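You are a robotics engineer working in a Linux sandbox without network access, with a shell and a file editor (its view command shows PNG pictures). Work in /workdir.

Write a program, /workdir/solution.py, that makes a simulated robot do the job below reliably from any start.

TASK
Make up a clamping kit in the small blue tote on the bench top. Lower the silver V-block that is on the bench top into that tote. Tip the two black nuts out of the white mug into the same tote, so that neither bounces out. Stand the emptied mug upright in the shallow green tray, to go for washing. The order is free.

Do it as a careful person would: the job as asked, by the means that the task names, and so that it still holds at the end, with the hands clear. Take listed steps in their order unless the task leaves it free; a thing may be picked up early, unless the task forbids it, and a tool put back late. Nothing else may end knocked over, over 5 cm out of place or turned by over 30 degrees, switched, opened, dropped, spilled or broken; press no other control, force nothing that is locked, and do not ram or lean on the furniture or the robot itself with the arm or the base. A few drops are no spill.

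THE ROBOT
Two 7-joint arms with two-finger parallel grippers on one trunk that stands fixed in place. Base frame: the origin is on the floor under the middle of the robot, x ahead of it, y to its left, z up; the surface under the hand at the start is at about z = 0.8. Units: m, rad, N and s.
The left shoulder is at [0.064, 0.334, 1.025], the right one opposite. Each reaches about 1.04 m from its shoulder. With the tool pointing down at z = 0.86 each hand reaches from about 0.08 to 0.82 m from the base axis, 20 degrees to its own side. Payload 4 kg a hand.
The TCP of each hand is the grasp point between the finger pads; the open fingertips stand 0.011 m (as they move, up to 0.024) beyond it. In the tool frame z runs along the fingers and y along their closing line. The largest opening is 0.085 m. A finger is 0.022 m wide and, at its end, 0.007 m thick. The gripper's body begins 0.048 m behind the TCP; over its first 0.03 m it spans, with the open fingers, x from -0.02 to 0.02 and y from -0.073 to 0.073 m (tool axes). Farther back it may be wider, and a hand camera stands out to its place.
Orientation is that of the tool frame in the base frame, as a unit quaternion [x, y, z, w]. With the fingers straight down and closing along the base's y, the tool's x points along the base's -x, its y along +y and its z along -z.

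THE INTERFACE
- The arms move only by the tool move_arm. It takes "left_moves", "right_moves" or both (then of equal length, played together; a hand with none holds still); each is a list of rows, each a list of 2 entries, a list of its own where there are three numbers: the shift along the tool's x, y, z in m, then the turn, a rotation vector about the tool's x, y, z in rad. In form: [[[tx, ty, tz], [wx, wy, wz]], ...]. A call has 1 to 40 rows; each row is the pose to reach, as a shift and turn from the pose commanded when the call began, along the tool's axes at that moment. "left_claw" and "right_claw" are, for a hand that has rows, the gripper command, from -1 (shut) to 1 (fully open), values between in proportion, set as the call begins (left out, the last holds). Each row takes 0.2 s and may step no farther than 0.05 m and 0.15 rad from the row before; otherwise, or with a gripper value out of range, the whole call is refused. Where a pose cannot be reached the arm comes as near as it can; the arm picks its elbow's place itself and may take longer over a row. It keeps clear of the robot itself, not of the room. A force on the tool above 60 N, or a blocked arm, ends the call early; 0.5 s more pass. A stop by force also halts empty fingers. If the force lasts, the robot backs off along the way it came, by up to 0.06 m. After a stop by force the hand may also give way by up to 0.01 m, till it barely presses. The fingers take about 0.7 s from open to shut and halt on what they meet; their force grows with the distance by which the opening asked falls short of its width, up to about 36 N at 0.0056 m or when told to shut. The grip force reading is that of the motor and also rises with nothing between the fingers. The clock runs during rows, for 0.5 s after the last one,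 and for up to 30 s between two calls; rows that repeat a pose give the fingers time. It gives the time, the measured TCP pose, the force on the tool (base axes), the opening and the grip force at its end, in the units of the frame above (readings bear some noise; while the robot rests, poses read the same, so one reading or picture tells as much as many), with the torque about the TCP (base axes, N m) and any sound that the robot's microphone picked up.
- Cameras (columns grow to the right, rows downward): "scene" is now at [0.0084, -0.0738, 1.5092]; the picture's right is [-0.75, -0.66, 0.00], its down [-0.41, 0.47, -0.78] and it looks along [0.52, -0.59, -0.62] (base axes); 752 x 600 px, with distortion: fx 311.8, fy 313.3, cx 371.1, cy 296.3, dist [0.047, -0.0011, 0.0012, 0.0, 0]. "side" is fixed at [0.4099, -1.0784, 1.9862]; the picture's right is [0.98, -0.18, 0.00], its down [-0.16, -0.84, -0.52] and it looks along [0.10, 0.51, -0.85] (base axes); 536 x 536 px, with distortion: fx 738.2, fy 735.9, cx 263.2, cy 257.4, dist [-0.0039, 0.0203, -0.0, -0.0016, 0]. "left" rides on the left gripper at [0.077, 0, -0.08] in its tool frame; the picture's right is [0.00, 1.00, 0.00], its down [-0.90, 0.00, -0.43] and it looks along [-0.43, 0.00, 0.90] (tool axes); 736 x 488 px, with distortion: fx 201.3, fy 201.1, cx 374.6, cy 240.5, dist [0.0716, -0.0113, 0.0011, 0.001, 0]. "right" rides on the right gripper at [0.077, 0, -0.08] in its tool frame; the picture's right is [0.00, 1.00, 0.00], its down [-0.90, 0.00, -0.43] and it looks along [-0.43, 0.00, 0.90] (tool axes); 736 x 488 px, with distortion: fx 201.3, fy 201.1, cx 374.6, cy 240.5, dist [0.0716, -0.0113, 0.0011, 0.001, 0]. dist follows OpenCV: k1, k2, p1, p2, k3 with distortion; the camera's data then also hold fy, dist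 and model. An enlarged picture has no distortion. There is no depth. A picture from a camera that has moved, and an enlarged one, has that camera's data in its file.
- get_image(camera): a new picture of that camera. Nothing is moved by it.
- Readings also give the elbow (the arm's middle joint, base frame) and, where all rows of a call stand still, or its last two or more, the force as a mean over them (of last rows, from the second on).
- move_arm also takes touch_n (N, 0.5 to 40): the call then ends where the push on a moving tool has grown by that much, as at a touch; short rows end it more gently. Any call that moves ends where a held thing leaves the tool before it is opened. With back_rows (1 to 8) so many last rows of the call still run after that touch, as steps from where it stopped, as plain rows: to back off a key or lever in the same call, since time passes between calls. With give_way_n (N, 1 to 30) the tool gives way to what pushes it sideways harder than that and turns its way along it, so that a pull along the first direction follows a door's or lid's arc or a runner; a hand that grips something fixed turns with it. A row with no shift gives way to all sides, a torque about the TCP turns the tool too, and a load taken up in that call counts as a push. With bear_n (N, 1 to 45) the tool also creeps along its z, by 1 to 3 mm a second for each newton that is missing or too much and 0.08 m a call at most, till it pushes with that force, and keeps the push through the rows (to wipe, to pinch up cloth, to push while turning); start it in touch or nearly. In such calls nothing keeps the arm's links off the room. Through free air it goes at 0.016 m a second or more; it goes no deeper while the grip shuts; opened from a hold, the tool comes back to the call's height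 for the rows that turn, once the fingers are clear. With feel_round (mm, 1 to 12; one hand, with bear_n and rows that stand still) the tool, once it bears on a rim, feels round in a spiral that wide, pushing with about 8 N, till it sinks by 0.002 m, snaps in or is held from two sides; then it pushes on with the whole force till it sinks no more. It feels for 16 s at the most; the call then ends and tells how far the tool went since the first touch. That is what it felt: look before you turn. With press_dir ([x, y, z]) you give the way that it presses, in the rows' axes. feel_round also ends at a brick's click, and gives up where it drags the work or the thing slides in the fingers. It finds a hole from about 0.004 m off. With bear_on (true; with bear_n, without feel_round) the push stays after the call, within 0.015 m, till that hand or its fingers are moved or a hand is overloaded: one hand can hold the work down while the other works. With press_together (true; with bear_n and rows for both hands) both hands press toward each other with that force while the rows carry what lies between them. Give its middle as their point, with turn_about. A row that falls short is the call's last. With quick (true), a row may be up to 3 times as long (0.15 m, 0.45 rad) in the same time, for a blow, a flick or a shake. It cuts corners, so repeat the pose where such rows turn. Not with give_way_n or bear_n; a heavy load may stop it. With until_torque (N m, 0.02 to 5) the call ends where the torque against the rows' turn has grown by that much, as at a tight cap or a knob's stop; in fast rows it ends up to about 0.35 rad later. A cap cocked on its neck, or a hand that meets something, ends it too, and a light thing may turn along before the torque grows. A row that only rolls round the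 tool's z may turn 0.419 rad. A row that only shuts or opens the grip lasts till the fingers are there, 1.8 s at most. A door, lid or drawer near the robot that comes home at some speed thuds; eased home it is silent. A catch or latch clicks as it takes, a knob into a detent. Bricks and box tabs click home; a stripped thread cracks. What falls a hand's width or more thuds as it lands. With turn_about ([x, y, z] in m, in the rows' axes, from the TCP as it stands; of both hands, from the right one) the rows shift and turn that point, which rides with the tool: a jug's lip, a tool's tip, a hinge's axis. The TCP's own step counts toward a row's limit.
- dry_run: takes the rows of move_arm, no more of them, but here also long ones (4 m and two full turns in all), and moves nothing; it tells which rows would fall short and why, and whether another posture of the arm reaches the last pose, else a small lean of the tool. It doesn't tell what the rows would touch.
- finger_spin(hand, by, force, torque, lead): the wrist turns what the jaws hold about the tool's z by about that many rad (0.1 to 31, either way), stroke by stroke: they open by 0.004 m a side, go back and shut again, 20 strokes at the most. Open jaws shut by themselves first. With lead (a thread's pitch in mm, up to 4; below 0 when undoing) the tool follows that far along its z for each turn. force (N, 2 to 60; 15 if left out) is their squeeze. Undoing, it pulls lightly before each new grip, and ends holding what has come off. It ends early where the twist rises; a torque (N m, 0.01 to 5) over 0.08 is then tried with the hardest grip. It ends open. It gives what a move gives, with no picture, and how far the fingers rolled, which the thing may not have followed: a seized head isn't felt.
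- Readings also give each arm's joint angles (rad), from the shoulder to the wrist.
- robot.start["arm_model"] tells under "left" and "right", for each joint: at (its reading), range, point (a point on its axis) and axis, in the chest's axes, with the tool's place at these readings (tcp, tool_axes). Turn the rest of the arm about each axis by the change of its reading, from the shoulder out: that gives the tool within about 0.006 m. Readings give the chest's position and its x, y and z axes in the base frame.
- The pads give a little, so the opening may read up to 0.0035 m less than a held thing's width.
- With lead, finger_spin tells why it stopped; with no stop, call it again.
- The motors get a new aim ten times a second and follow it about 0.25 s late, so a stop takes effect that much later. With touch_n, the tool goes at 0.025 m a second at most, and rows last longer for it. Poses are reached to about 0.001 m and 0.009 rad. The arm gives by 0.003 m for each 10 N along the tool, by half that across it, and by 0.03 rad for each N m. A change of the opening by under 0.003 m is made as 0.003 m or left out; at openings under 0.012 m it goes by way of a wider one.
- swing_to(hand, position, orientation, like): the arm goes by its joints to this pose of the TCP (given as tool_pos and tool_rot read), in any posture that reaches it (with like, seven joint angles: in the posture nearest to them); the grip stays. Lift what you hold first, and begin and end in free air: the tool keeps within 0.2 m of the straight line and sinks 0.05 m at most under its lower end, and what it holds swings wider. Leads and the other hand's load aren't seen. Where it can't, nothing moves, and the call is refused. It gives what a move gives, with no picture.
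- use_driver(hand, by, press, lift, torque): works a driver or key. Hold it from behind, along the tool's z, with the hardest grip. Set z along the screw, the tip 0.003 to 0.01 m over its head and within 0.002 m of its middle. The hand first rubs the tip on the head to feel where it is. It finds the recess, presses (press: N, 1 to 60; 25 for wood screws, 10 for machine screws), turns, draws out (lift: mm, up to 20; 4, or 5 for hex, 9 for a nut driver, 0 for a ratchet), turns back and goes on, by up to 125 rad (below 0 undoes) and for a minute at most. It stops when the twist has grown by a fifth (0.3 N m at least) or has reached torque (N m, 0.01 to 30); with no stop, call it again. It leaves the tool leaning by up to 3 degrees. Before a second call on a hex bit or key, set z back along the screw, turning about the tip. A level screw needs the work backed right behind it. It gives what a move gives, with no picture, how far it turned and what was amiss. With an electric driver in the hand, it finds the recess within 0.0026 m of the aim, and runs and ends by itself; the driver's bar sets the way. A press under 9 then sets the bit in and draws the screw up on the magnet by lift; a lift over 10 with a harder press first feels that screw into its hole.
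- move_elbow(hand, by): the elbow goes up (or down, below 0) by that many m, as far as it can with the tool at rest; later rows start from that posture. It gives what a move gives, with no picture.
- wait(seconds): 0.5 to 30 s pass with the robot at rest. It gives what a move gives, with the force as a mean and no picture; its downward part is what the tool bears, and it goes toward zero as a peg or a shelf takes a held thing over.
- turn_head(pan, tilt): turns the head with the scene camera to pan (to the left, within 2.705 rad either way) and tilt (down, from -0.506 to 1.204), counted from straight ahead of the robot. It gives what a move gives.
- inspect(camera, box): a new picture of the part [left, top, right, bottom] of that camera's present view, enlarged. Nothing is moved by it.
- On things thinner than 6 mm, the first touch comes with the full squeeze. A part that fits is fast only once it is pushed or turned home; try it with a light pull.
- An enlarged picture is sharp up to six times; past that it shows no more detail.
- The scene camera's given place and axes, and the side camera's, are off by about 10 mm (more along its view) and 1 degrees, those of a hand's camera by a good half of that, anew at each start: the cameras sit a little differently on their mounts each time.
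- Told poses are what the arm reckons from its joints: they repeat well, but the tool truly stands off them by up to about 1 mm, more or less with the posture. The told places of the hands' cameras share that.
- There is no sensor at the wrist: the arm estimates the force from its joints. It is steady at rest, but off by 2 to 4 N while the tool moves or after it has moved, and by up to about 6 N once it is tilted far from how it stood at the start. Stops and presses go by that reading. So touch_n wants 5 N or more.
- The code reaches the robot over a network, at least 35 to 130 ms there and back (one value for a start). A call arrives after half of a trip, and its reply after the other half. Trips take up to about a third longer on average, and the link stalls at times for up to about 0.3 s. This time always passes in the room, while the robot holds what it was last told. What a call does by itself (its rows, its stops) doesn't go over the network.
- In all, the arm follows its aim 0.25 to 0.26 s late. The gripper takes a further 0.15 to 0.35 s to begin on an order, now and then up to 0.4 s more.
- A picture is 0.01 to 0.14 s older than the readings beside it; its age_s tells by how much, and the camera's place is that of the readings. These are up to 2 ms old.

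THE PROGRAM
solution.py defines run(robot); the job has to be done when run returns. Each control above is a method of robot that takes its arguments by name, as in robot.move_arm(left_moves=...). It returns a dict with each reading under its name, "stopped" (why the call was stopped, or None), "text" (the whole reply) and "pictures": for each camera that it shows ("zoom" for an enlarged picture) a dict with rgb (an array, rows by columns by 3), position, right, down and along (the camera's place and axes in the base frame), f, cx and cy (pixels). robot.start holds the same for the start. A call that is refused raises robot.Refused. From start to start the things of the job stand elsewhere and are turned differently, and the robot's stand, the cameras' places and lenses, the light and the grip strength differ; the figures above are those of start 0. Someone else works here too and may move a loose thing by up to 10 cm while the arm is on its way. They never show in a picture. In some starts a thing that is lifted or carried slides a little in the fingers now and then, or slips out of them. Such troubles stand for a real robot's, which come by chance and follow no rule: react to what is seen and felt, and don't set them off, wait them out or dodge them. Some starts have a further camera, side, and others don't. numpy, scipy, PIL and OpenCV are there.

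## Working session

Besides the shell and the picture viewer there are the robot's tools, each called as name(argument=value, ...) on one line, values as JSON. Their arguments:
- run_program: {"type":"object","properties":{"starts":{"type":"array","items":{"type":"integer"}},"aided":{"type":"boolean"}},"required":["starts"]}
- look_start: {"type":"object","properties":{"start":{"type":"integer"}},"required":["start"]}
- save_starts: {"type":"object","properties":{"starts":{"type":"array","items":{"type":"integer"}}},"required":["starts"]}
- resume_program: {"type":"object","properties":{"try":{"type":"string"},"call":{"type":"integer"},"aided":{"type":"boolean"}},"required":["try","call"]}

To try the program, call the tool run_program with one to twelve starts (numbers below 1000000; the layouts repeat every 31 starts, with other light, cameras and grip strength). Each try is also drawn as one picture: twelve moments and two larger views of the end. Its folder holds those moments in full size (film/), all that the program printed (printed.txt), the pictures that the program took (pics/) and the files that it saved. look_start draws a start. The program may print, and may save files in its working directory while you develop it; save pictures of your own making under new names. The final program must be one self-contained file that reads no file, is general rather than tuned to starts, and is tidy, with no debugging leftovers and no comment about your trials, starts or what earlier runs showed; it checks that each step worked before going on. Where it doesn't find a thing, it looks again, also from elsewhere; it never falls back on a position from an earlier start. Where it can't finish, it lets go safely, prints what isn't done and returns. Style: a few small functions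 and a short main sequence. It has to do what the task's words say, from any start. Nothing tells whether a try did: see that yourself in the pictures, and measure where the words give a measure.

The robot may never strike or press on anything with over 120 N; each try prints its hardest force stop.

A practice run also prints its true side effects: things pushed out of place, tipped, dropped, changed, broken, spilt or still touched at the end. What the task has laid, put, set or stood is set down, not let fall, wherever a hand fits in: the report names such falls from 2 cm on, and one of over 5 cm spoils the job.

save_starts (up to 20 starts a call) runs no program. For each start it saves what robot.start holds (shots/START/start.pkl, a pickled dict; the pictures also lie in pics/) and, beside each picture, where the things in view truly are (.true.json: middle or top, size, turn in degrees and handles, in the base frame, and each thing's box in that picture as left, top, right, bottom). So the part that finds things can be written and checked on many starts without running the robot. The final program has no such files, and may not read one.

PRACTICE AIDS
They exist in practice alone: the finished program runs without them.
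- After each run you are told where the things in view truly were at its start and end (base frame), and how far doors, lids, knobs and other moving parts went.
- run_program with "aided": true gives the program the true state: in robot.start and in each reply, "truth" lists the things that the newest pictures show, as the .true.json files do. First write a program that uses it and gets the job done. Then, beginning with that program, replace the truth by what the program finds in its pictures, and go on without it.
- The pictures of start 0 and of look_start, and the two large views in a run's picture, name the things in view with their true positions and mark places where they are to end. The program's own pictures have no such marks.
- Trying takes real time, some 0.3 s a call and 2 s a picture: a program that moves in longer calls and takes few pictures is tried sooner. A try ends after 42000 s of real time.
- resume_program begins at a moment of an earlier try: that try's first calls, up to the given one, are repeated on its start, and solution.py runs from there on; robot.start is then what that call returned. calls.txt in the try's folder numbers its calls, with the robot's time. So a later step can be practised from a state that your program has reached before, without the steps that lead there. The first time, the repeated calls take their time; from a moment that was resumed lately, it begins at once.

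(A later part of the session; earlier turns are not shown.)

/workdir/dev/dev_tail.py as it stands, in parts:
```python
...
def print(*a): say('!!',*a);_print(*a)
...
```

run_program(starts=[222,223,224,225,226,227,228,229,230,231,232,233])

```text
start 222: the program ran to its end; ended at 203 s after 130 calls; force stops 0; side effects: none; picture: runs/039_start222/film.png
truly, at the start (base frame, m): vee block middle [0.687, -0.405, 0.82], turned 62.0 degrees; small parts tote middle [0.559, -0.796, 0.85], turned -57.0 degrees; mug middle [0.46, -0.397, 0.847], turned -90.0 degrees; tee nut middle [0.46, -0.395, 0.816], turned -90.0 degrees; finished parts tote top [0.7, -0.168, 0.805], turned 120.0 degrees; die block middle [0.44, -0.049, 0.81], turned -88.0 degrees; die block middle [0.44, 0.039, 0.81], turned -88.0 degrees; die block middle [0.36, -0.05, 0.81], turned -89.0 degrees; die block middle [0.44, -0.138, 0.81], turned -89.0 degrees; die block middle [0.36, 0.04, 0.81], turned -93.0 degrees; die block middle [0.36, -0.139, 0.81], turned -90.0 degrees; die block middle [0.44, -0.231, 0.81], turned -86.0 degrees; die block middle [0.361, -0.231, 0.81], turned -91.0 degrees; finished parts tote middle [0.7, -0.168, 0.84], turned 120.0 degrees
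truly, at the end (base frame, m): vee block middle [0.55, -0.785, 0.825], turned 92.0 degrees; small parts tote middle [0.559, -0.797, 0.85], turned -57.0 degrees; mug middle [0.757, -0.208, 0.852], turned -36.0 degrees; tee nut middle [0.542, -0.869, 0.819], turned -117.0 degrees; flange nut middle [0.564, -0.893, 0.817], turned -50.0 degrees; finished parts tote top [0.7, -0.168, 0.805], turned 120.0 degrees; die block middle [0.361, -0.231, 0.81], turned -91.0 degrees; die block middle [0.44, -0.231, 0.81], turned -86.0 degrees; die block middle [0.36, -0.139, 0.81], turned -90.0 degrees; die block middle [0.44, -0.138, 0.81], turned -89.0 degrees
truly, parts that move: grinding room bench first drawer slides from 0 (shut) to 372 (open) mm: 0 at the start, 0 to 0 on the way, 0 at the end; grinding room bench second drawer slides from 0 (shut) to 372 (open) mm: 0 at the start, 0 to 0 on the way, 0 at the end

start 223: the program ran to its end; ended at 244 s after 170 calls; force stops 0; side effects: none; picture: runs/039_start223/film.png
truly, at the start (base frame, m): vee block middle [0.747, -0.521, 0.82], turned -124.0 degrees; small parts tote middle [0.405, -0.634, 0.85], turned 42.0 degrees; mug middle [0.571, -0.438, 0.847], turned -90.0 degrees; tee nut middle [0.571, -0.436, 0.816], turned -90.0 degrees; flange nut middle [0.571, -0.404, 0.815], turned -90.0 degrees; finished parts tote top [0.791, -0.224, 0.805], turned -69.0 degrees; die block middle [0.471, -0.001, 0.81], turned -93.0 degrees; die block middle [0.472, -0.091, 0.81], turned -89.0 degrees; die block middle [0.551, -0.002, 0.81], turned -88.0 degrees; die block middle [0.551, -0.09, 0.81], turned -88.0 degrees; die block middle [0.472, -0.179, 0.81], turned -90.0 degrees; die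 block middle [0.552, -0.179, 0.81], turned -89.0 degrees; die block middle [0.473, -0.272, 0.81], turned -91.0 degrees; die block middle [0.552, -0.271, 0.81], turned -86.0 degrees
truly, at the end (base frame, m): vee block middle [0.412, -0.656, 0.825], turned -139.0 degrees; small parts tote middle [0.404, -0.633, 0.85], turned 42.0 degrees; mug middle [0.841, -0.286, 0.852], turned -66.0 degrees; tee nut middle [0.386, -0.594, 0.816], turned 66.0 degrees; flange nut middle [0.408, -0.603, 0.813], turned 126.0 degrees; finished parts tote top [0.791, -0.224, 0.805], turned -69.0 degrees; die block middle [0.473, -0.272, 0.81], turned -91.0 degrees; die block middle [0.552, -0.271, 0.81], turned -86.0 degrees; die block middle [0.472, -0.179, 0.81], turned -90.0 degrees; die block middle [0.552, -0.179, 0.81], turned -89.0 degrees
truly, parts that move: grinding room bench first drawer slides from 0 (shut) to 372 (open) mm: 0 at the start, 0 to 0 on the way, 0 at the end; grinding room bench second drawer slides from 0 (shut) to 372 (open) mm: 0 at the start, 0 to 0 on the way, 0 at the end
stow_block: the block seemed to have been moved
The mug has slid and hangs by its rim; it is set down to be taken anew.

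start 224: the program ran to its end; ended at 200 s after 127 calls; force stops 0; side effects: none; picture: runs/039_start224/film.png
truly, at the start (base frame, m): vee block middle [0.77, -0.574, 0.82], turned -115.0 degrees; small parts tote middle [0.749, -0.725, 0.85], turned -17.0 degrees; mug middle [0.551, -0.438, 0.847], turned -90.0 degrees; flange nut middle [0.551, -0.404, 0.815], turned -90.0 degrees; finished parts tote top [0.74, -0.146, 0.805], turned 148.0 degrees; die block middle [0.451, -0.001, 0.81], turned -93.0 degrees; die block middle [0.452, -0.091, 0.81], turned -89.0 degrees; die block middle [0.531, -0.002, 0.81], turned -88.0 degrees; die block middle [0.531, -0.09, 0.81], turned -88.0 degrees; die block middle [0.452, -0.179, 0.81], turned -90.0 degrees; die block middle [0.453, -0.272, 0.81], turned -91.0 degrees; die block middle [0.532, -0.179, 0.81], turned -89.0 degrees; die block middle [0.531, -0.271, 0.81], turned -86.0 degrees
truly, at the end (base frame, m): vee block middle [0.758, -0.736, 0.825], turned -164.0 degrees; small parts tote middle [0.749, -0.724, 0.85], turned -17.0 degrees; mug middle [0.809, -0.15, 0.852], turned -9.0 degrees; tee nut middle [0.837, -0.702, 0.814], turned -152.0 degrees; flange nut middle [0.704, -0.67, 0.813], turned 65.0 degrees; finished parts tote top [0.74, -0.146, 0.805], turned 148.0 degrees; die block middle [0.453, -0.272, 0.81], turned -91.0 degrees; die block middle [0.531, -0.271, 0.81], turned -86.0 degrees; die block middle [0.452, -0.179, 0.81], turned -90.0 degrees; die block middle [0.532, -0.179, 0.81], turned -89.0 degrees
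truly, parts that move: grinding room bench first drawer slides from 0 (shut) to 372 (open) mm: 0 at the start, 0 to 0 on the way, 0 at the end; grinding room bench second drawer slides from 0 (shut) to 372 (open) mm: 0 at the start, 0 to 0 on the way, 0 at the end

start 225: the program ran to its end; ended at 207 s after 128 calls; force stops 0; side effects: none; picture: runs/039_start225/film.png
truly, at the start (base frame, m): vee block middle [0.69, -0.704, 0.82], turned -34.0 degrees; small parts tote middle [0.34, -0.743, 0.85], turned -7.0 degrees; mug middle [0.422, -0.488, 0.847], turned -90.0 degrees; tee nut middle [0.422, -0.486, 0.816], turned -90.0 degrees; flange nut middle [0.422, -0.454, 0.815], turned -90.0 degrees; finished parts tote top [0.632, -0.256, 0.805], turned -95.0 degrees; die block middle [0.324, -0.322, 0.81], turned -91.0 degrees; die block middle [0.402, -0.321, 0.81], turned -86.0 degrees; die block middle [0.402, -0.052, 0.81], turned -88.0 degrees; die block middle [0.322, -0.051, 0.81], turned -93.0 degrees; die block middle [0.323, -0.229, 0.81], turned -90.0 degrees; die block middle [0.402, -0.14, 0.81], turned -88.0 degrees; die block middle [0.323, -0.141, 0.81], turned -89.0 degrees; die block middle [0.403, -0.229, 0.81], turned -89.0 degrees
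truly, at the end (base frame, m): vee block middle [0.357, -0.755, 0.825], turned -66.0 degrees; small parts tote middle [0.339, -0.744, 0.85], turned -7.0 degrees; mug middle [0.649, -0.22, 0.852], turned 87.0 degrees; tee nut middle [0.263, -0.74, 0.814], turned 137.0 degrees; flange nut middle [0.264, -0.779, 0.813], turned 43.0 degrees; finished parts tote top [0.632, -0.256, 0.805], turned -95.0 degrees; die block middle [0.402, -0.321, 0.81], turned -86.0 degrees; die block middle [0.324, -0.322, 0.81], turned -91.0 degrees; die block middle [0.403, -0.229, 0.81], turned -89.0 degrees; die block middle [0.323, -0.229, 0.81], turned -90.0 degrees; die block middle [0.402, -0.14, 0.81], turned -88.0 degrees; die block middle [0.323, -0.141, 0.81], turned -89.0 degrees; finished parts tote middle [0.632, -0.256, 0.84], turned -95.0 degrees
truly, parts that move: grinding room bench first drawer slides from 0 (shut) to 372 (open) mm: 0 at the start, 0 to 0 on the way, 0 at the end; grinding room bench second drawer slides from 0 (shut) to 372 (open) mm: 0 at the start, 0 to 0 on the way, 0 at the end

start 226: the program ran to its end; ended at 218 s after 151 calls; force stops 0; side effects: none; picture: runs/039_start226/film.png
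truly, at the start (base frame, m): vee block middle [0.861, -0.688, 0.82], turned 77.0 degrees; small parts tote middle [0.387, -0.588, 0.85], turned 31.0 degrees; mug middle [0.51, -0.396, 0.847], turned -90.0 degrees; tee nut middle [0.51, -0.394, 0.816], turned -90.0 degrees; flange nut middle [0.51, -0.362, 0.815], turned -90.0 degrees; finished parts tote top [0.747, -0.433, 0.805], turned 180.0 degrees; die block middle [0.49, -0.048, 0.81], turned -88.0 degrees; die block middle [0.41, -0.049, 0.81], turned -89.0 degrees; die block middle [0.49, 0.04, 0.81], turned -88.0 degrees; die block middle [0.49, -0.136, 0.81], turned -89.0 degrees; die block middle [0.41, 0.041, 0.81], turned -93.0 degrees; die block middle [0.41, -0.137, 0.81], turned -90.0 degrees; die block middle [0.49, -0.229, 0.81], turned -86.0 degrees; die block middle [0.411, -0.23, 0.81], turned -91.0 degrees
truly, at the end (base frame, m): vee block middle [0.376, -0.606, 0.825], turned 2.0 degrees; small parts tote middle [0.387, -0.588, 0.85], turned 31.0 degrees; mug middle [0.812, -0.459, 0.852], turned -25.0 degrees; tee nut middle [0.445, -0.575, 0.816], turned 76.0 degrees; flange nut middle [0.402, -0.524, 0.817], turned 157.0 degrees; finished parts tote top [0.747, -0.433, 0.805], turned 180.0 degrees; die block middle [0.411, -0.23, 0.81], turned -91.0 degrees; die block middle [0.49, -0.229, 0.81], turned -86.0 degrees; die block middle [0.41, -0.137, 0.81], turned -90.0 degrees; die block middle [0.49, -0.136, 0.81], turned -89.0 degrees
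truly, parts that move: grinding room bench first drawer slides from 0 (shut) to 372 (open) mm: 0 at the start, 0 to 0 on the way, 0 at the end; grinding room bench second drawer slides from 0 (shut) to 372 (open) mm: 0 at the start, 0 to 0 on the way, 0 at the end

start 227: the program ran to its end; ended at 248 s after 168 calls; force stops 0; side effects: none; picture: runs/039_start227/film.png
truly, at the start (base frame, m): vee block middle [0.456, -0.614, 0.82], turned 64.0 degrees; small parts tote middle [0.517, -0.832, 0.85], turned -141.0 degrees; mug middle [0.46, -0.446, 0.847], turned -90.0 degrees; tee nut middle [0.46, -0.444, 0.816], turned -90.0 degrees; flange nut middle [0.46, -0.412, 0.815], turned -90.0 degrees; finished parts tote top [0.657, -0.059, 0.805], turned -180.0 degrees; die block middle [0.44, -0.01, 0.81], turned -88.0 degrees; die block middle [0.44, -0.098, 0.81], turned -88.0 degrees; die block middle [0.36, -0.009, 0.81], turned -93.0 degrees; die block middle [0.36, -0.099, 0.81], turned -89.0 degrees; die block middle [0.44, -0.187, 0.81], turned -89.0 degrees; finished parts tote middle [0.657, -0.059, 0.84], turned -180.0 degrees; die block middle [0.36, -0.188, 0.81], turned -90.0 degrees; die block middle [0.361, -0.28, 0.81], turned -91.0 degrees; die block middle [0.44, -0.28, 0.81], turned -86.0 degrees
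truly, at the end (base frame, m): vee block middle [0.496, -0.826, 0.825], turned 41.0 degrees; small parts tote middle [0.516, -0.833, 0.85], turned -142.0 degrees; mug middle [0.713, -0.091, 0.852], turned -16.0 degrees; tee nut middle [0.466, -0.854, 0.819], turned 160.0 degrees; flange nut middle [0.494, -0.914, 0.817], turned 92.0 degrees; finished parts tote top [0.657, -0.059, 0.805], turned -180.0 degrees; die block middle [0.361, -0.28, 0.81], turned -91.0 degrees; die block middle [0.44, -0.28, 0.81], turned -86.0 degrees; die block middle [0.36, -0.188, 0.81], turned -90.0 degrees; die block middle [0.44, -0.187, 0.81], turned -89.0 degrees
truly, parts that move: grinding room bench first drawer slides from 0 (shut) to 372 (open) mm: 0 at the start, 0 to 0 on the way, 0 at the end; grinding room bench second drawer slides from 0 (shut) to 372 (open) mm: 0 at the start, 0 to 0 on the way, 0 at the end
empty_and_stand_mug: found no way that the arm can reach

start 228: the program ran to its end; ended at 265 s after 168 calls; force stops 0; side effects: none; picture: runs/039_start228/film.png
truly, at the start (base frame, m): vee block middle [0.753, -0.737, 0.82], turned 74.0 degrees; small parts tote middle [0.577, -0.725, 0.85], turned -122.0 degrees; mug middle [0.46, -0.441, 0.847], turned -90.0 degrees; tee nut middle [0.46, -0.439, 0.816], turned -90.0 degrees; flange nut middle [0.46, -0.407, 0.815], turned -90.0 degrees; finished parts tote top [0.67, -0.127, 0.805], turned -81.0 degrees; die block middle [0.44, -0.004, 0.81], turned -88.0 degrees; die block middle [0.44, -0.093, 0.81], turned -88.0 degrees; die block middle [0.36, -0.004, 0.81], turned -93.0 degrees; die block middle [0.36, -0.093, 0.81], turned -89.0 degrees; die block middle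 [0.44, -0.181, 0.81], turned -89.0 degrees; die block middle [0.36, -0.182, 0.81], turned -90.0 degrees; finished parts tote middle [0.67, -0.127, 0.84], turned -81.0 degrees; die block middle [0.44, -0.274, 0.81], turned -86.0 degrees; die block middle [0.361, -0.274, 0.81], turned -91.0 degrees
truly, at the end (base frame, m): vee block middle [0.604, -0.729, 0.825], turned 59.0 degrees; small parts tote middle [0.573, -0.723, 0.85], turned -120.0 degrees; mug middle [0.712, -0.189, 0.852], turned -42.0 degrees; tee nut middle [0.506, -0.739, 0.819], turned -152.0 degrees; flange nut middle [0.507, -0.777, 0.817], turned 13.0 degrees; finished parts tote top [0.67, -0.127, 0.805], turned -81.0 degrees; die block middle [0.361, -0.274, 0.81], turned -91.0 degrees; die block middle [0.44, -0.274, 0.81], turned -86.0 degrees; die block middle [0.36, -0.182, 0.81], turned -90.0 degrees; die block middle [0.44, -0.181, 0.81], turned -89.0 degrees
truly, parts that move: grinding room bench first drawer slides from 0 (shut) to 372 (open) mm: 0 at the start, 0 to 0 on the way, 0 at the end; grinding room bench second drawer slides from 0 (shut) to 372 (open) mm: 0 at the start, 0 to 0 on the way, 0 at the end
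empty_and_stand_mug: found no way that the arm can reach

start 229: the program ran to its end; ended at 194 s after 127 calls; force stops 0; side effects: none; picture: runs/039_start229/film.png
truly, at the start (base frame, m): vee block middle [0.664, -0.493, 0.82], turned -151.0 degrees; small parts tote middle [0.574, -0.773, 0.85], turned -133.0 degrees; mug middle [0.447, -0.438, 0.847], turned -90.0 degrees; tee nut middle [0.447, -0.436, 0.816], turned -90.0 degrees; flange nut middle [0.447, -0.404, 0.815], turned -90.0 degrees; finished parts tote top [0.677, -0.187, 0.805], turned 62.0 degrees; die block middle [0.427, -0.002, 0.81], turned -88.0 degrees; die block middle [0.427, -0.09, 0.81], turned -88.0 degrees; die block middle [0.347, -0.001, 0.81], turned -93.0 degrees; die block middle [0.347, -0.091, 0.81], turned -88.0 degrees; die block middle [0.427, -0.179, 0.81], turned -89.0 degrees; die block middle [0.348, -0.272, 0.81], turned -91.0 degrees; die block middle [0.427, -0.271, 0.81], turned -86.0 degrees; die block middle [0.347, -0.179, 0.81], turned -90.0 degrees; finished parts tote middle [0.677, -0.187, 0.84], turned 62.0 degrees
truly, at the end (base frame, m): vee block middle [0.568, -0.758, 0.825], turned 138.0 degrees; small parts tote middle [0.574, -0.773, 0.85], turned -133.0 degrees; mug middle [0.725, -0.172, 0.852], turned 42.0 degrees; tee nut middle [0.573, -0.837, 0.816], turned 2.0 degrees; flange nut middle [0.559, -0.81, 0.817], turned -119.0 degrees; finished parts tote top [0.677, -0.187, 0.805], turned 62.0 degrees; die block middle [0.427, -0.271, 0.81], turned -86.0 degrees; die block middle [0.348, -0.272, 0.81], turned -91.0 degrees; die block middle [0.427, -0.179, 0.81], turned -89.0 degrees; die block middle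 [0.347, -0.179, 0.81], turned -90.0 degrees
truly, parts that move: grinding room bench first drawer slides from 0 (shut) to 372 (open) mm: 0 at the start, 0 to 0 on the way, 0 at the end; grinding room bench second drawer slides from 0 (shut) to 372 (open) mm: 0 at the start, 0 to 0 on the way, 0 at the end

start 230: the program ran to its end; ended at 201 s after 127 calls; force stops 0; side effects: none; picture: runs/039_start230/film.png
truly, at the start (base frame, m): vee block middle [0.713, -0.455, 0.82], turned 84.0 degrees; small parts tote middle [0.441, -0.674, 0.85], turned 165.0 degrees; mug middle [0.444, -0.438, 0.847], turned -90.0 degrees; tee nut middle [0.444, -0.436, 0.816], turned -90.0 degrees; flange nut middle [0.444, -0.404, 0.815], turned -90.0 degrees; finished parts tote top [0.715, -0.23, 0.805], turned -56.0 degrees; die block middle [0.424, -0.002, 0.81], turned -88.0 degrees; die block middle [0.424, -0.09, 0.81], turned -88.0 degrees; die block middle [0.344, -0.001, 0.81], turned -93.0 degrees; die block middle [0.344, -0.091, 0.81], turned -89.0 degrees; die block middle [0.345, -0.272, 0.81], turned -91.0 degrees; die block middle [0.424, -0.271, 0.81], turned -86.0 degrees; die block middle [0.424, -0.179, 0.81], turned -89.0 degrees; die block middle [0.344, -0.179, 0.81], turned -90.0 degrees
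truly, at the end (base frame, m): vee block middle [0.455, -0.677, 0.825], turned 108.0 degrees; small parts tote middle [0.44, -0.675, 0.85], turned 165.0 degrees; mug middle [0.774, -0.26, 0.852], turned -16.0 degrees; tee nut middle [0.398, -0.682, 0.814], turned -104.0 degrees; flange nut middle [0.354, -0.705, 0.813], turned -35.0 degrees; finished parts tote top [0.715, -0.23, 0.805], turned -56.0 degrees; die block middle [0.424, -0.271, 0.81], turned -86.0 degrees; die block middle [0.345, -0.272, 0.81], turned -91.0 degrees; die block middle [0.424, -0.179, 0.81], turned -89.0 degrees; die block middle [0.344, -0.179, 0.81], turned -90.0 degrees
truly, parts that move: grinding room bench first drawer slides from 0 (shut) to 372 (open) mm: 0 at the start, 0 to 0 on the way, 0 at the end; grinding room bench second drawer slides from 0 (shut) to 372 (open) mm: 0 at the start, 0 to 0 on the way, 0 at the end

start 231: the program ran to its end; ended at 227 s after 146 calls; force stops 0; side effects: none; picture: runs/039_start231/film.png
truly, at the start (base frame, m): vee block middle [0.878, -0.342, 0.82], turned -170.0 degrees; small parts tote middle [0.633, -0.492, 0.85], turned -158.0 degrees; mug middle [0.51, -0.319, 0.847], turned -90.0 degrees; tee nut middle [0.51, -0.317, 0.816], turned -90.0 degrees; flange nut middle [0.51, -0.285, 0.815], turned -90.0 degrees; finished parts tote top [0.748, -0.142, 0.805], turned -170.0 degrees; die block middle [0.49, 0.029, 0.81], turned -88.0 degrees; die block middle [0.49, -0.06, 0.81], turned -89.0 degrees; die block middle [0.41, 0.028, 0.81], turned -89.0 degrees; die block middle [0.41, -0.06, 0.81], turned -90.0 degrees; die block middle [0.49, 0.117, 0.81], turned -88.0 degrees; die block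 middle [0.41, 0.118, 0.81], turned -93.0 degrees; die block middle [0.49, -0.152, 0.81], turned -86.0 degrees; die block middle [0.411, -0.153, 0.81], turned -91.0 degrees
truly, at the end (base frame, m): vee block middle [0.661, -0.491, 0.825], turned 147.0 degrees; small parts tote middle [0.633, -0.492, 0.85], turned -158.0 degrees; mug middle [0.821, -0.163, 0.852], turned -34.0 degrees; tee nut middle [0.622, -0.457, 0.814], turned -84.0 degrees; flange nut middle [0.543, -0.482, 0.813], turned -75.0 degrees; finished parts tote top [0.748, -0.142, 0.805], turned -170.0 degrees; die block middle [0.411, -0.153, 0.81], turned -91.0 degrees; die block middle [0.49, -0.152, 0.81], turned -86.0 degrees
truly, parts that move: grinding room bench first drawer slides from 0 (shut) to 372 (open) mm: 0 at the start, 0 to 0 on the way, 0 at the end
stow_block: the block seemed to have been moved

start 232: the program ran to its end; ended at 197 s after 127 calls; force stops 0; side effects: none; picture: runs/039_start232/film.png
truly, at the start (base frame, m): vee block middle [0.76, -0.637, 0.82], turned 89.0 degrees; small parts tote middle [0.556, -0.684, 0.85], turned -84.0 degrees; mug middle [0.479, -0.438, 0.847], turned -90.0 degrees; tee nut middle [0.479, -0.436, 0.816], turned -90.0 degrees; flange nut middle [0.479, -0.404, 0.815], turned -90.0 degrees; finished parts tote top [0.712, -0.187, 0.805], turned 117.0 degrees; die block middle [0.459, -0.09, 0.81], turned -88.0 degrees; die block middle [0.459, -0.002, 0.81], turned -88.0 degrees; die block middle [0.379, -0.091, 0.81], turned -88.0 degrees; die block middle [0.379, -0.001, 0.81], turned -93.0 degrees; die block middle [0.46, -0.179, 0.81], turned -89.0 degrees; die block middle [0.379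, -0.179, 0.81], turned -90.0 degrees; die block middle [0.459, -0.271, 0.81], turned -86.0 degrees; die block middle [0.38, -0.272, 0.81], turned -91.0 degrees; finished parts tote middle [0.712, -0.187, 0.84], turned 117.0 degrees
truly, at the end (base frame, m): vee block middle [0.571, -0.701, 0.825], turned 70.0 degrees; small parts tote middle [0.557, -0.684, 0.85], turned -84.0 degrees; mug middle [0.771, -0.228, 0.852], turned -36.0 degrees; tee nut middle [0.548, -0.635, 0.816], turned 13.0 degrees; flange nut middle [0.603, -0.66, 0.813], turned 123.0 degrees; finished parts tote top [0.712, -0.187, 0.805], turned 117.0 degrees; die block middle [0.38, -0.272, 0.81], turned -91.0 degrees; die block middle [0.459, -0.271, 0.81], turned -86.0 degrees; die block middle [0.379, -0.179, 0.81], turned -90.0 degrees; die block middle [0.46, -0.179, 0.81], turned -89.0 degrees
truly, parts that move: grinding room bench first drawer slides from 0 (shut) to 372 (open) mm: 0 at the start, 0 to 0 on the way, 0 at the end; grinding room bench second drawer slides from 0 (shut) to 372 (open) mm: 0 at the start, 0 to 0 on the way, 0 at the end

start 233: the program ran to its end; ended at 198 s after 130 calls; force stops 0; side effects: none; picture: runs/039_start233/film.png
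truly, at the start (base frame, m): vee block middle [0.621, -0.685, 0.82], turned -13.0 degrees; small parts tote middle [0.364, -0.637, 0.85], turned 178.0 degrees; mug middle [0.402, -0.438, 0.847], turned -90.0 degrees; tee nut middle [0.402, -0.436, 0.816], turned -90.0 degrees; flange nut middle [0.402, -0.404, 0.815], turned -90.0 degrees; finished parts tote top [0.648, -0.296, 0.805], turned -86.0 degrees; die block middle [0.382, -0.002, 0.81], turned -88.0 degrees; die block middle [0.382, -0.09, 0.81], turned -88.0 degrees; die block middle [0.302, -0.001, 0.81], turned -93.0 degrees; die block middle [0.383, -0.179, 0.81], turned -89.0 degrees; die block middle [0.303, -0.091, 0.81], turned -89.0 degrees; die block middle [0.304, -0.272, 0.81], turned -91.0 degrees; die block middle [0.303, -0.179, 0.81], turned -90.0 degrees; die block middle [0.383, -0.271, 0.81], turned -86.0 degrees
truly, at the end (base frame, m): vee block middle [0.35, -0.639, 0.825], turned -61.0 degrees; small parts tote middle [0.364, -0.637, 0.85], turned 178.0 degrees; mug middle [0.632, -0.305, 0.852], turned -148.0 degrees; tee nut middle [0.339, -0.585, 0.814], turned 173.0 degrees; flange nut middle [0.428, -0.63, 0.817], turned 151.0 degrees; finished parts tote top [0.648, -0.296, 0.805], turned -86.0 degrees; die block middle [0.383, -0.271, 0.81], turned -86.0 degrees; die block middle [0.304, -0.272, 0.81], turned -91.0 degrees; die block middle [0.383, -0.179, 0.81], turned -89.0 degrees; die block middle [0.303, -0.179, 0.81], turned -90.0 degrees; finished parts tote middle [0.648, -0.296, 0.84], turned -86.0 degrees
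truly, parts that move: grinding room bench first drawer slides from 0 (shut) to 372 (open) mm: 0 at the start, 0 to 0 on the way, 0 at the end; grinding room bench second drawer slides from 0 (shut) to 372 (open) mm: 0 at the start, 0 to 0 on the way, 0 at the end
```

```bash
cd /workdir/dev && python - <<'E'
import numpy as np,cv2
# start: tote x,y,yaw | block | tee | flange | tray x,y,yaw | mug
D={222:((.559,-.797,-57),(.55,-.785,.825),(.542,-.869,.819),(.564,-.893,.817),(.7,-.168,120),(.757,-.208,.852)),
223:((.404,-.633,42),(.412,-.656,.825),(.386,-.594,.816),(.408,-.603,.813),(.791,-.224,-69),(.841,-.286,.852)),
224:((.749,-.724,-17),(.758,-.736,.825),(.837,-.702,.814),(.704,-.67,.813),(.74,-.146,148),(.809,-.15,.852)),
225:((.339,-.744,-7),(.357,-.755,.825),(.263,-.74,.814),(.264,-.779,.813),(.632,-.256,-95),(.649,-.22,.852)),
226:((.387,-.588,31),(.376,-.606,.825),(.445,-.575,.816),(.402,-.524,.817),(.747,-.433,180),(.812,-.459,.852)),
227:((.516,-.833,-142),(.496,-.826,.825),(.466,-.854,.819),(.494,-.914,.817),(.657,-.059,180),(.713,-.091,.852)),
228:((.573,-.723,-120),(.604,-.729,.825),(.506,-.739,.819),(.507,-.777,.817),(.67,-.127,-81),(.712,-.189,.852)),
229:((.574,-.773,-133),(.568,-.758,.825),(.573,-.837,.816),(.559,-.81,.817),(.677,-.187,62),(.725,-.172,.852)),
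230:((.44,-.675,165),(.455,-.677,.825),(.398,-.682,.814),(.354,-.705,.813),(.715,-.23,-56),(.774,-.26,.852)),
231:((.633,-.492,-158),(.661,-.491,.825),(.622,-.457,.814),(.543,-.482,.813),(.748,-.142,-170),(.821,-.163,.852)),
232:((.557,-.684,-84),(.571,-.701,.825),(.548,-.635,.816),(.603,-.66,.813),(.712,-.187,117),(.771,-.228,.852)),
233:((.364,-.637,178),(.35,-.639,.825),(.339,-.585,.814),(.428,-.63,.817),(.648,-.296,-86),(.632,-.305,.852))}
def inside(b,p,h):
    a=np.radians(b[2]);d=np.array(p[:2])-b[:2];q=np.array([d@[np.cos(a),np.sin(a)],d@[-np.sin(a),np.cos(a)]]);return round(1e3*(np.array(h)-abs(q)).min())
for s,(t,b,n1,n2,tr,m) in D.items(): print(s,'mm inside the outer wall: block',inside(t,b,(.1,.07)),'nuts',inside(t,n1,(.1,.07)),inside(t,n2,(.1,.07)),'mug',inside(tr,m,(.14,.1)))
import glob
ims=[]
for s in D:
    z=cv2.imread(sorted(glob.glob(f'../runs/039_start{s}/pics/*_zoom.png'))[-1]);f=cv2.imread(f'../runs/039_start{s}/film.png')[600:,640:]
    im=np.hstack([cv2.resize(z,(280,186)),cv2.resize(f,(298,186))]);cv2.putText(im,str(s),(4,18),0,.6,(0,255,255),2);ims.append(im)
cv2.imwrite('m.png',np.vstack([np.hstack(ims[i:i+3]) for i in range(0,12,3)]))
E
cmp /workdir/solution.py /workdir/runs/039_start233/solution.py && echo "solution.py is the tested file"
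```

```text
222 mm inside the outer wall: block 69 nuts 17 17 mug 71
223 mm inside the outer wall: block 48 nuts 29 50 mug 64
224 mm inside the outer wall: block 61 nuts 22 32 mug 67
225 mm inside the outer wall: block 61 nuts 24 26 mug 86
226 mm inside the outer wall: block 60 nuts 44 23 mug 74
227 mm inside the outer wall: block 52 nuts 48 20 mug 68
228 mm inside the outer wall: block 40 nuts 20 20 mug 68
229 mm inside the outer wall: block 55 nuts 27 56 mug 65
230 mm inside the outer wall: block 68 nuts 52 19 mug 68
231 mm inside the outer wall: block 60 nuts 33 20 mug 67
232 mm inside the outer wall: block 58 nuts 50 22 mug 66
233 mm inside the outer wall: block 68 nuts 19 36 mug 83
solution.py is the tested file
```

View /workdir/dev/m.png

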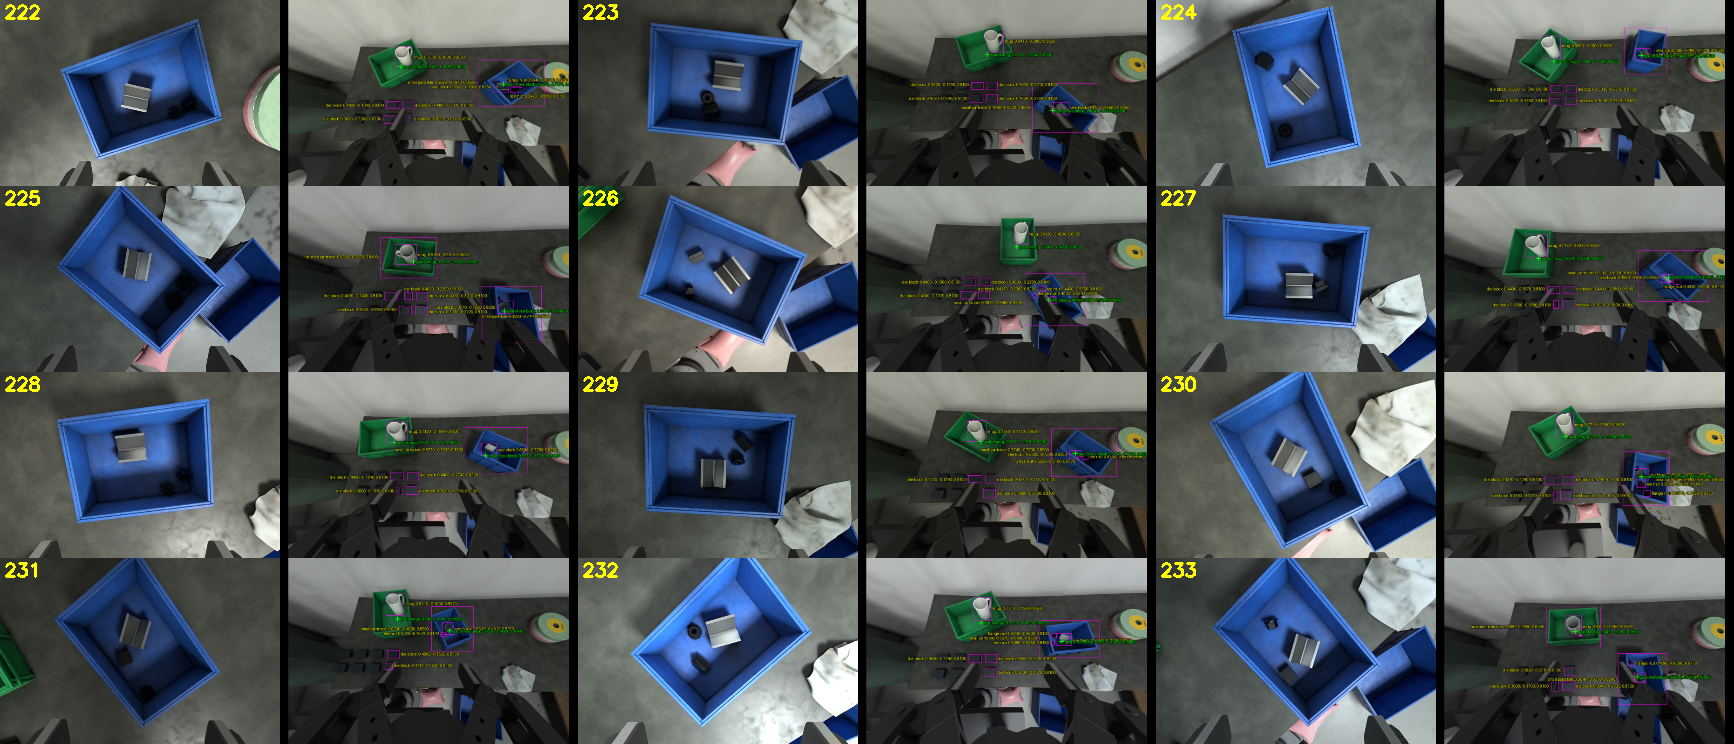

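```bash
cd /workdir/runs/039_start226 && awk '{printf "%s:%s ", $1, substr($4,1,3)}' calls.txt; echo; ls pics | grep png | tr '\n' ' '; cd /workdir/dev && python - <<'E'
import cv2,glob,numpy as np
fs=sorted(glob.glob('../runs/039_start226/pics/*.png'))[11:]
ims=[]
for f in fs[:30]:
    im=cv2.resize(cv2.imread(f),(290,192));cv2.putText(im,f.split('/')[-1][:-4],(4,18),0,.6,(0,255,255),2);ims.append(im)
ims+=[ims[0]*0]*(-len(ims)%6)
cv2.imwrite('m.png',np.vstack([np.hstack(ims[i:i+6]) for i in range(0,len(ims),6)]))
E
```

```text
1:swi 2:swi 3:dry 4:mov 5:get 6:dry 7:mov 8:get 9:dry 10:mov 11:get 12:dry 13:mov 14:get 15:dry 16:mov 17:get 18:dry 19:mov 20:get 21:dry 22:mov 23:get 24:dry 25:mov 26:ins 27:dry 28:mov 29:ins 30:dry 31:mov 32:ins 33:dry 34:mov 35:get 36:dry 37:mov 38:get 39:dry 40:mov 41:get 42:dry 43:mov 44:get 45:dry 46:mov 47:get 48:dry 49:mov 50:ins 51:get 52:dry 53:mov 54:swi 55:mov 56:dry 57:mov 58:dry 59:get 60:mov 61:mov 62:get 63:mov 64:get 65:mov 66:mov 67:mov 68:mov 69:dry 70:mov 71:dry 72:get 73:mov 74:mov 75:get 76:mov 77:mov 78:mov 79:mov 80:mov 81:mov 82:mov 83:mov 84:dry 85:mov 86:ins 87:get 88:dry 89:mov 90:ins 91:get 92:dry 93:mov 94:swi 95:mov 96:dry 97:mov 98:dry 99:get 100:mov 101:get 102:mov 103:mov 104:get 105:mov 106:mov 107:mov 108:mov 109:get 110:dry 111:mov 112:dry 113:get 114:mov 115:get 116:mov 117:mov 118:mov 119:mov 120:mov 121:mov 122:get 123:dry 124:mov 125:get 126:get 127:dry 128:mov 129:dry 130:get 131:mov 132:mov 133:get 134:mov 135:mov 136:mov 137:mov 138:mov 139:mov 140:mov 141:mov 142:dry 143:mov 144:ins 145:get 146:dry 147:mov 148:ins 149:dry 150:mov 151:swi 
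000_left.png 000_right.png 000_scene.png 000_side.png 007_right.png 010_right.png 014_right.png 017_right.png 021_right.png 025_right.png 028_right.png 032_zoom.png 036_zoom.png 039_zoom.png 043_right.png 047_right.png 050_right.png 054_right.png 057_right.png 061_zoom.png 062_right.png 072_right.png 075_right.png 078_right.png 087_right.png 091_right.png 104_zoom.png 105_right.png 108_zoom.png 109_right.png 119_right.png 121_right.png 124_right.png 130_right.png 135_right.png 137_right.png 145_right.png 149_right.png 150_right.png 154_right.png 158_right.png 170_zoom.png 171_right.png 174_zoom.png 
```

View /workdir/dev/m.png

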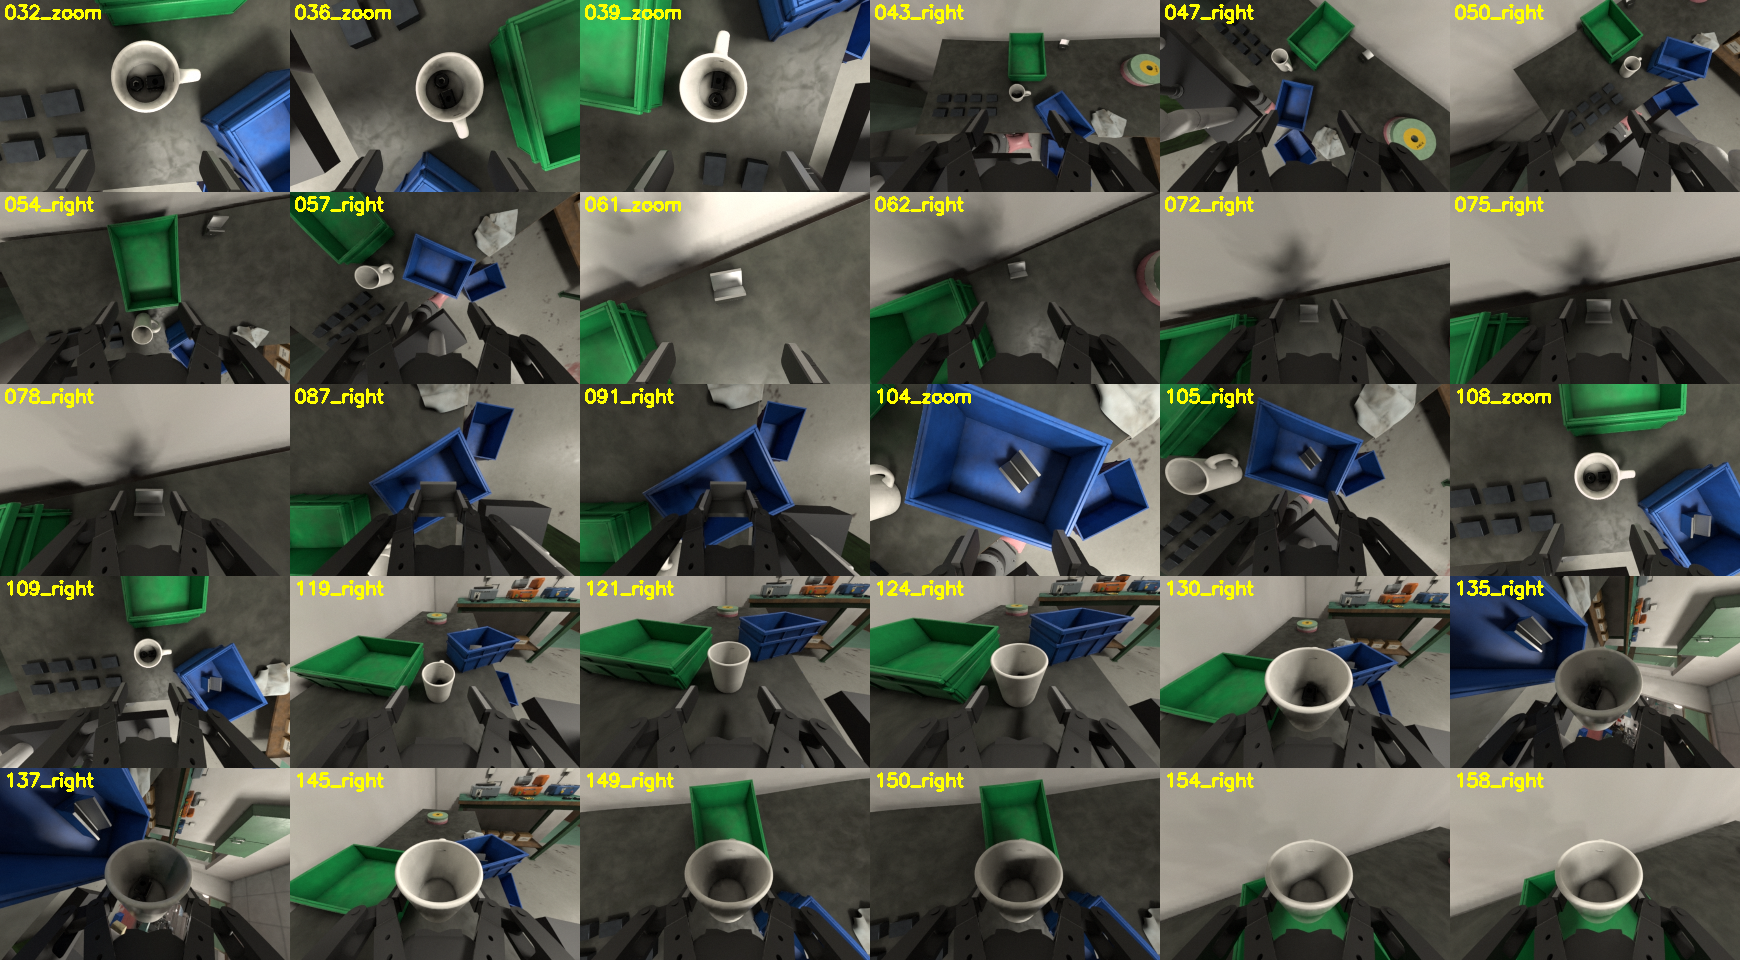

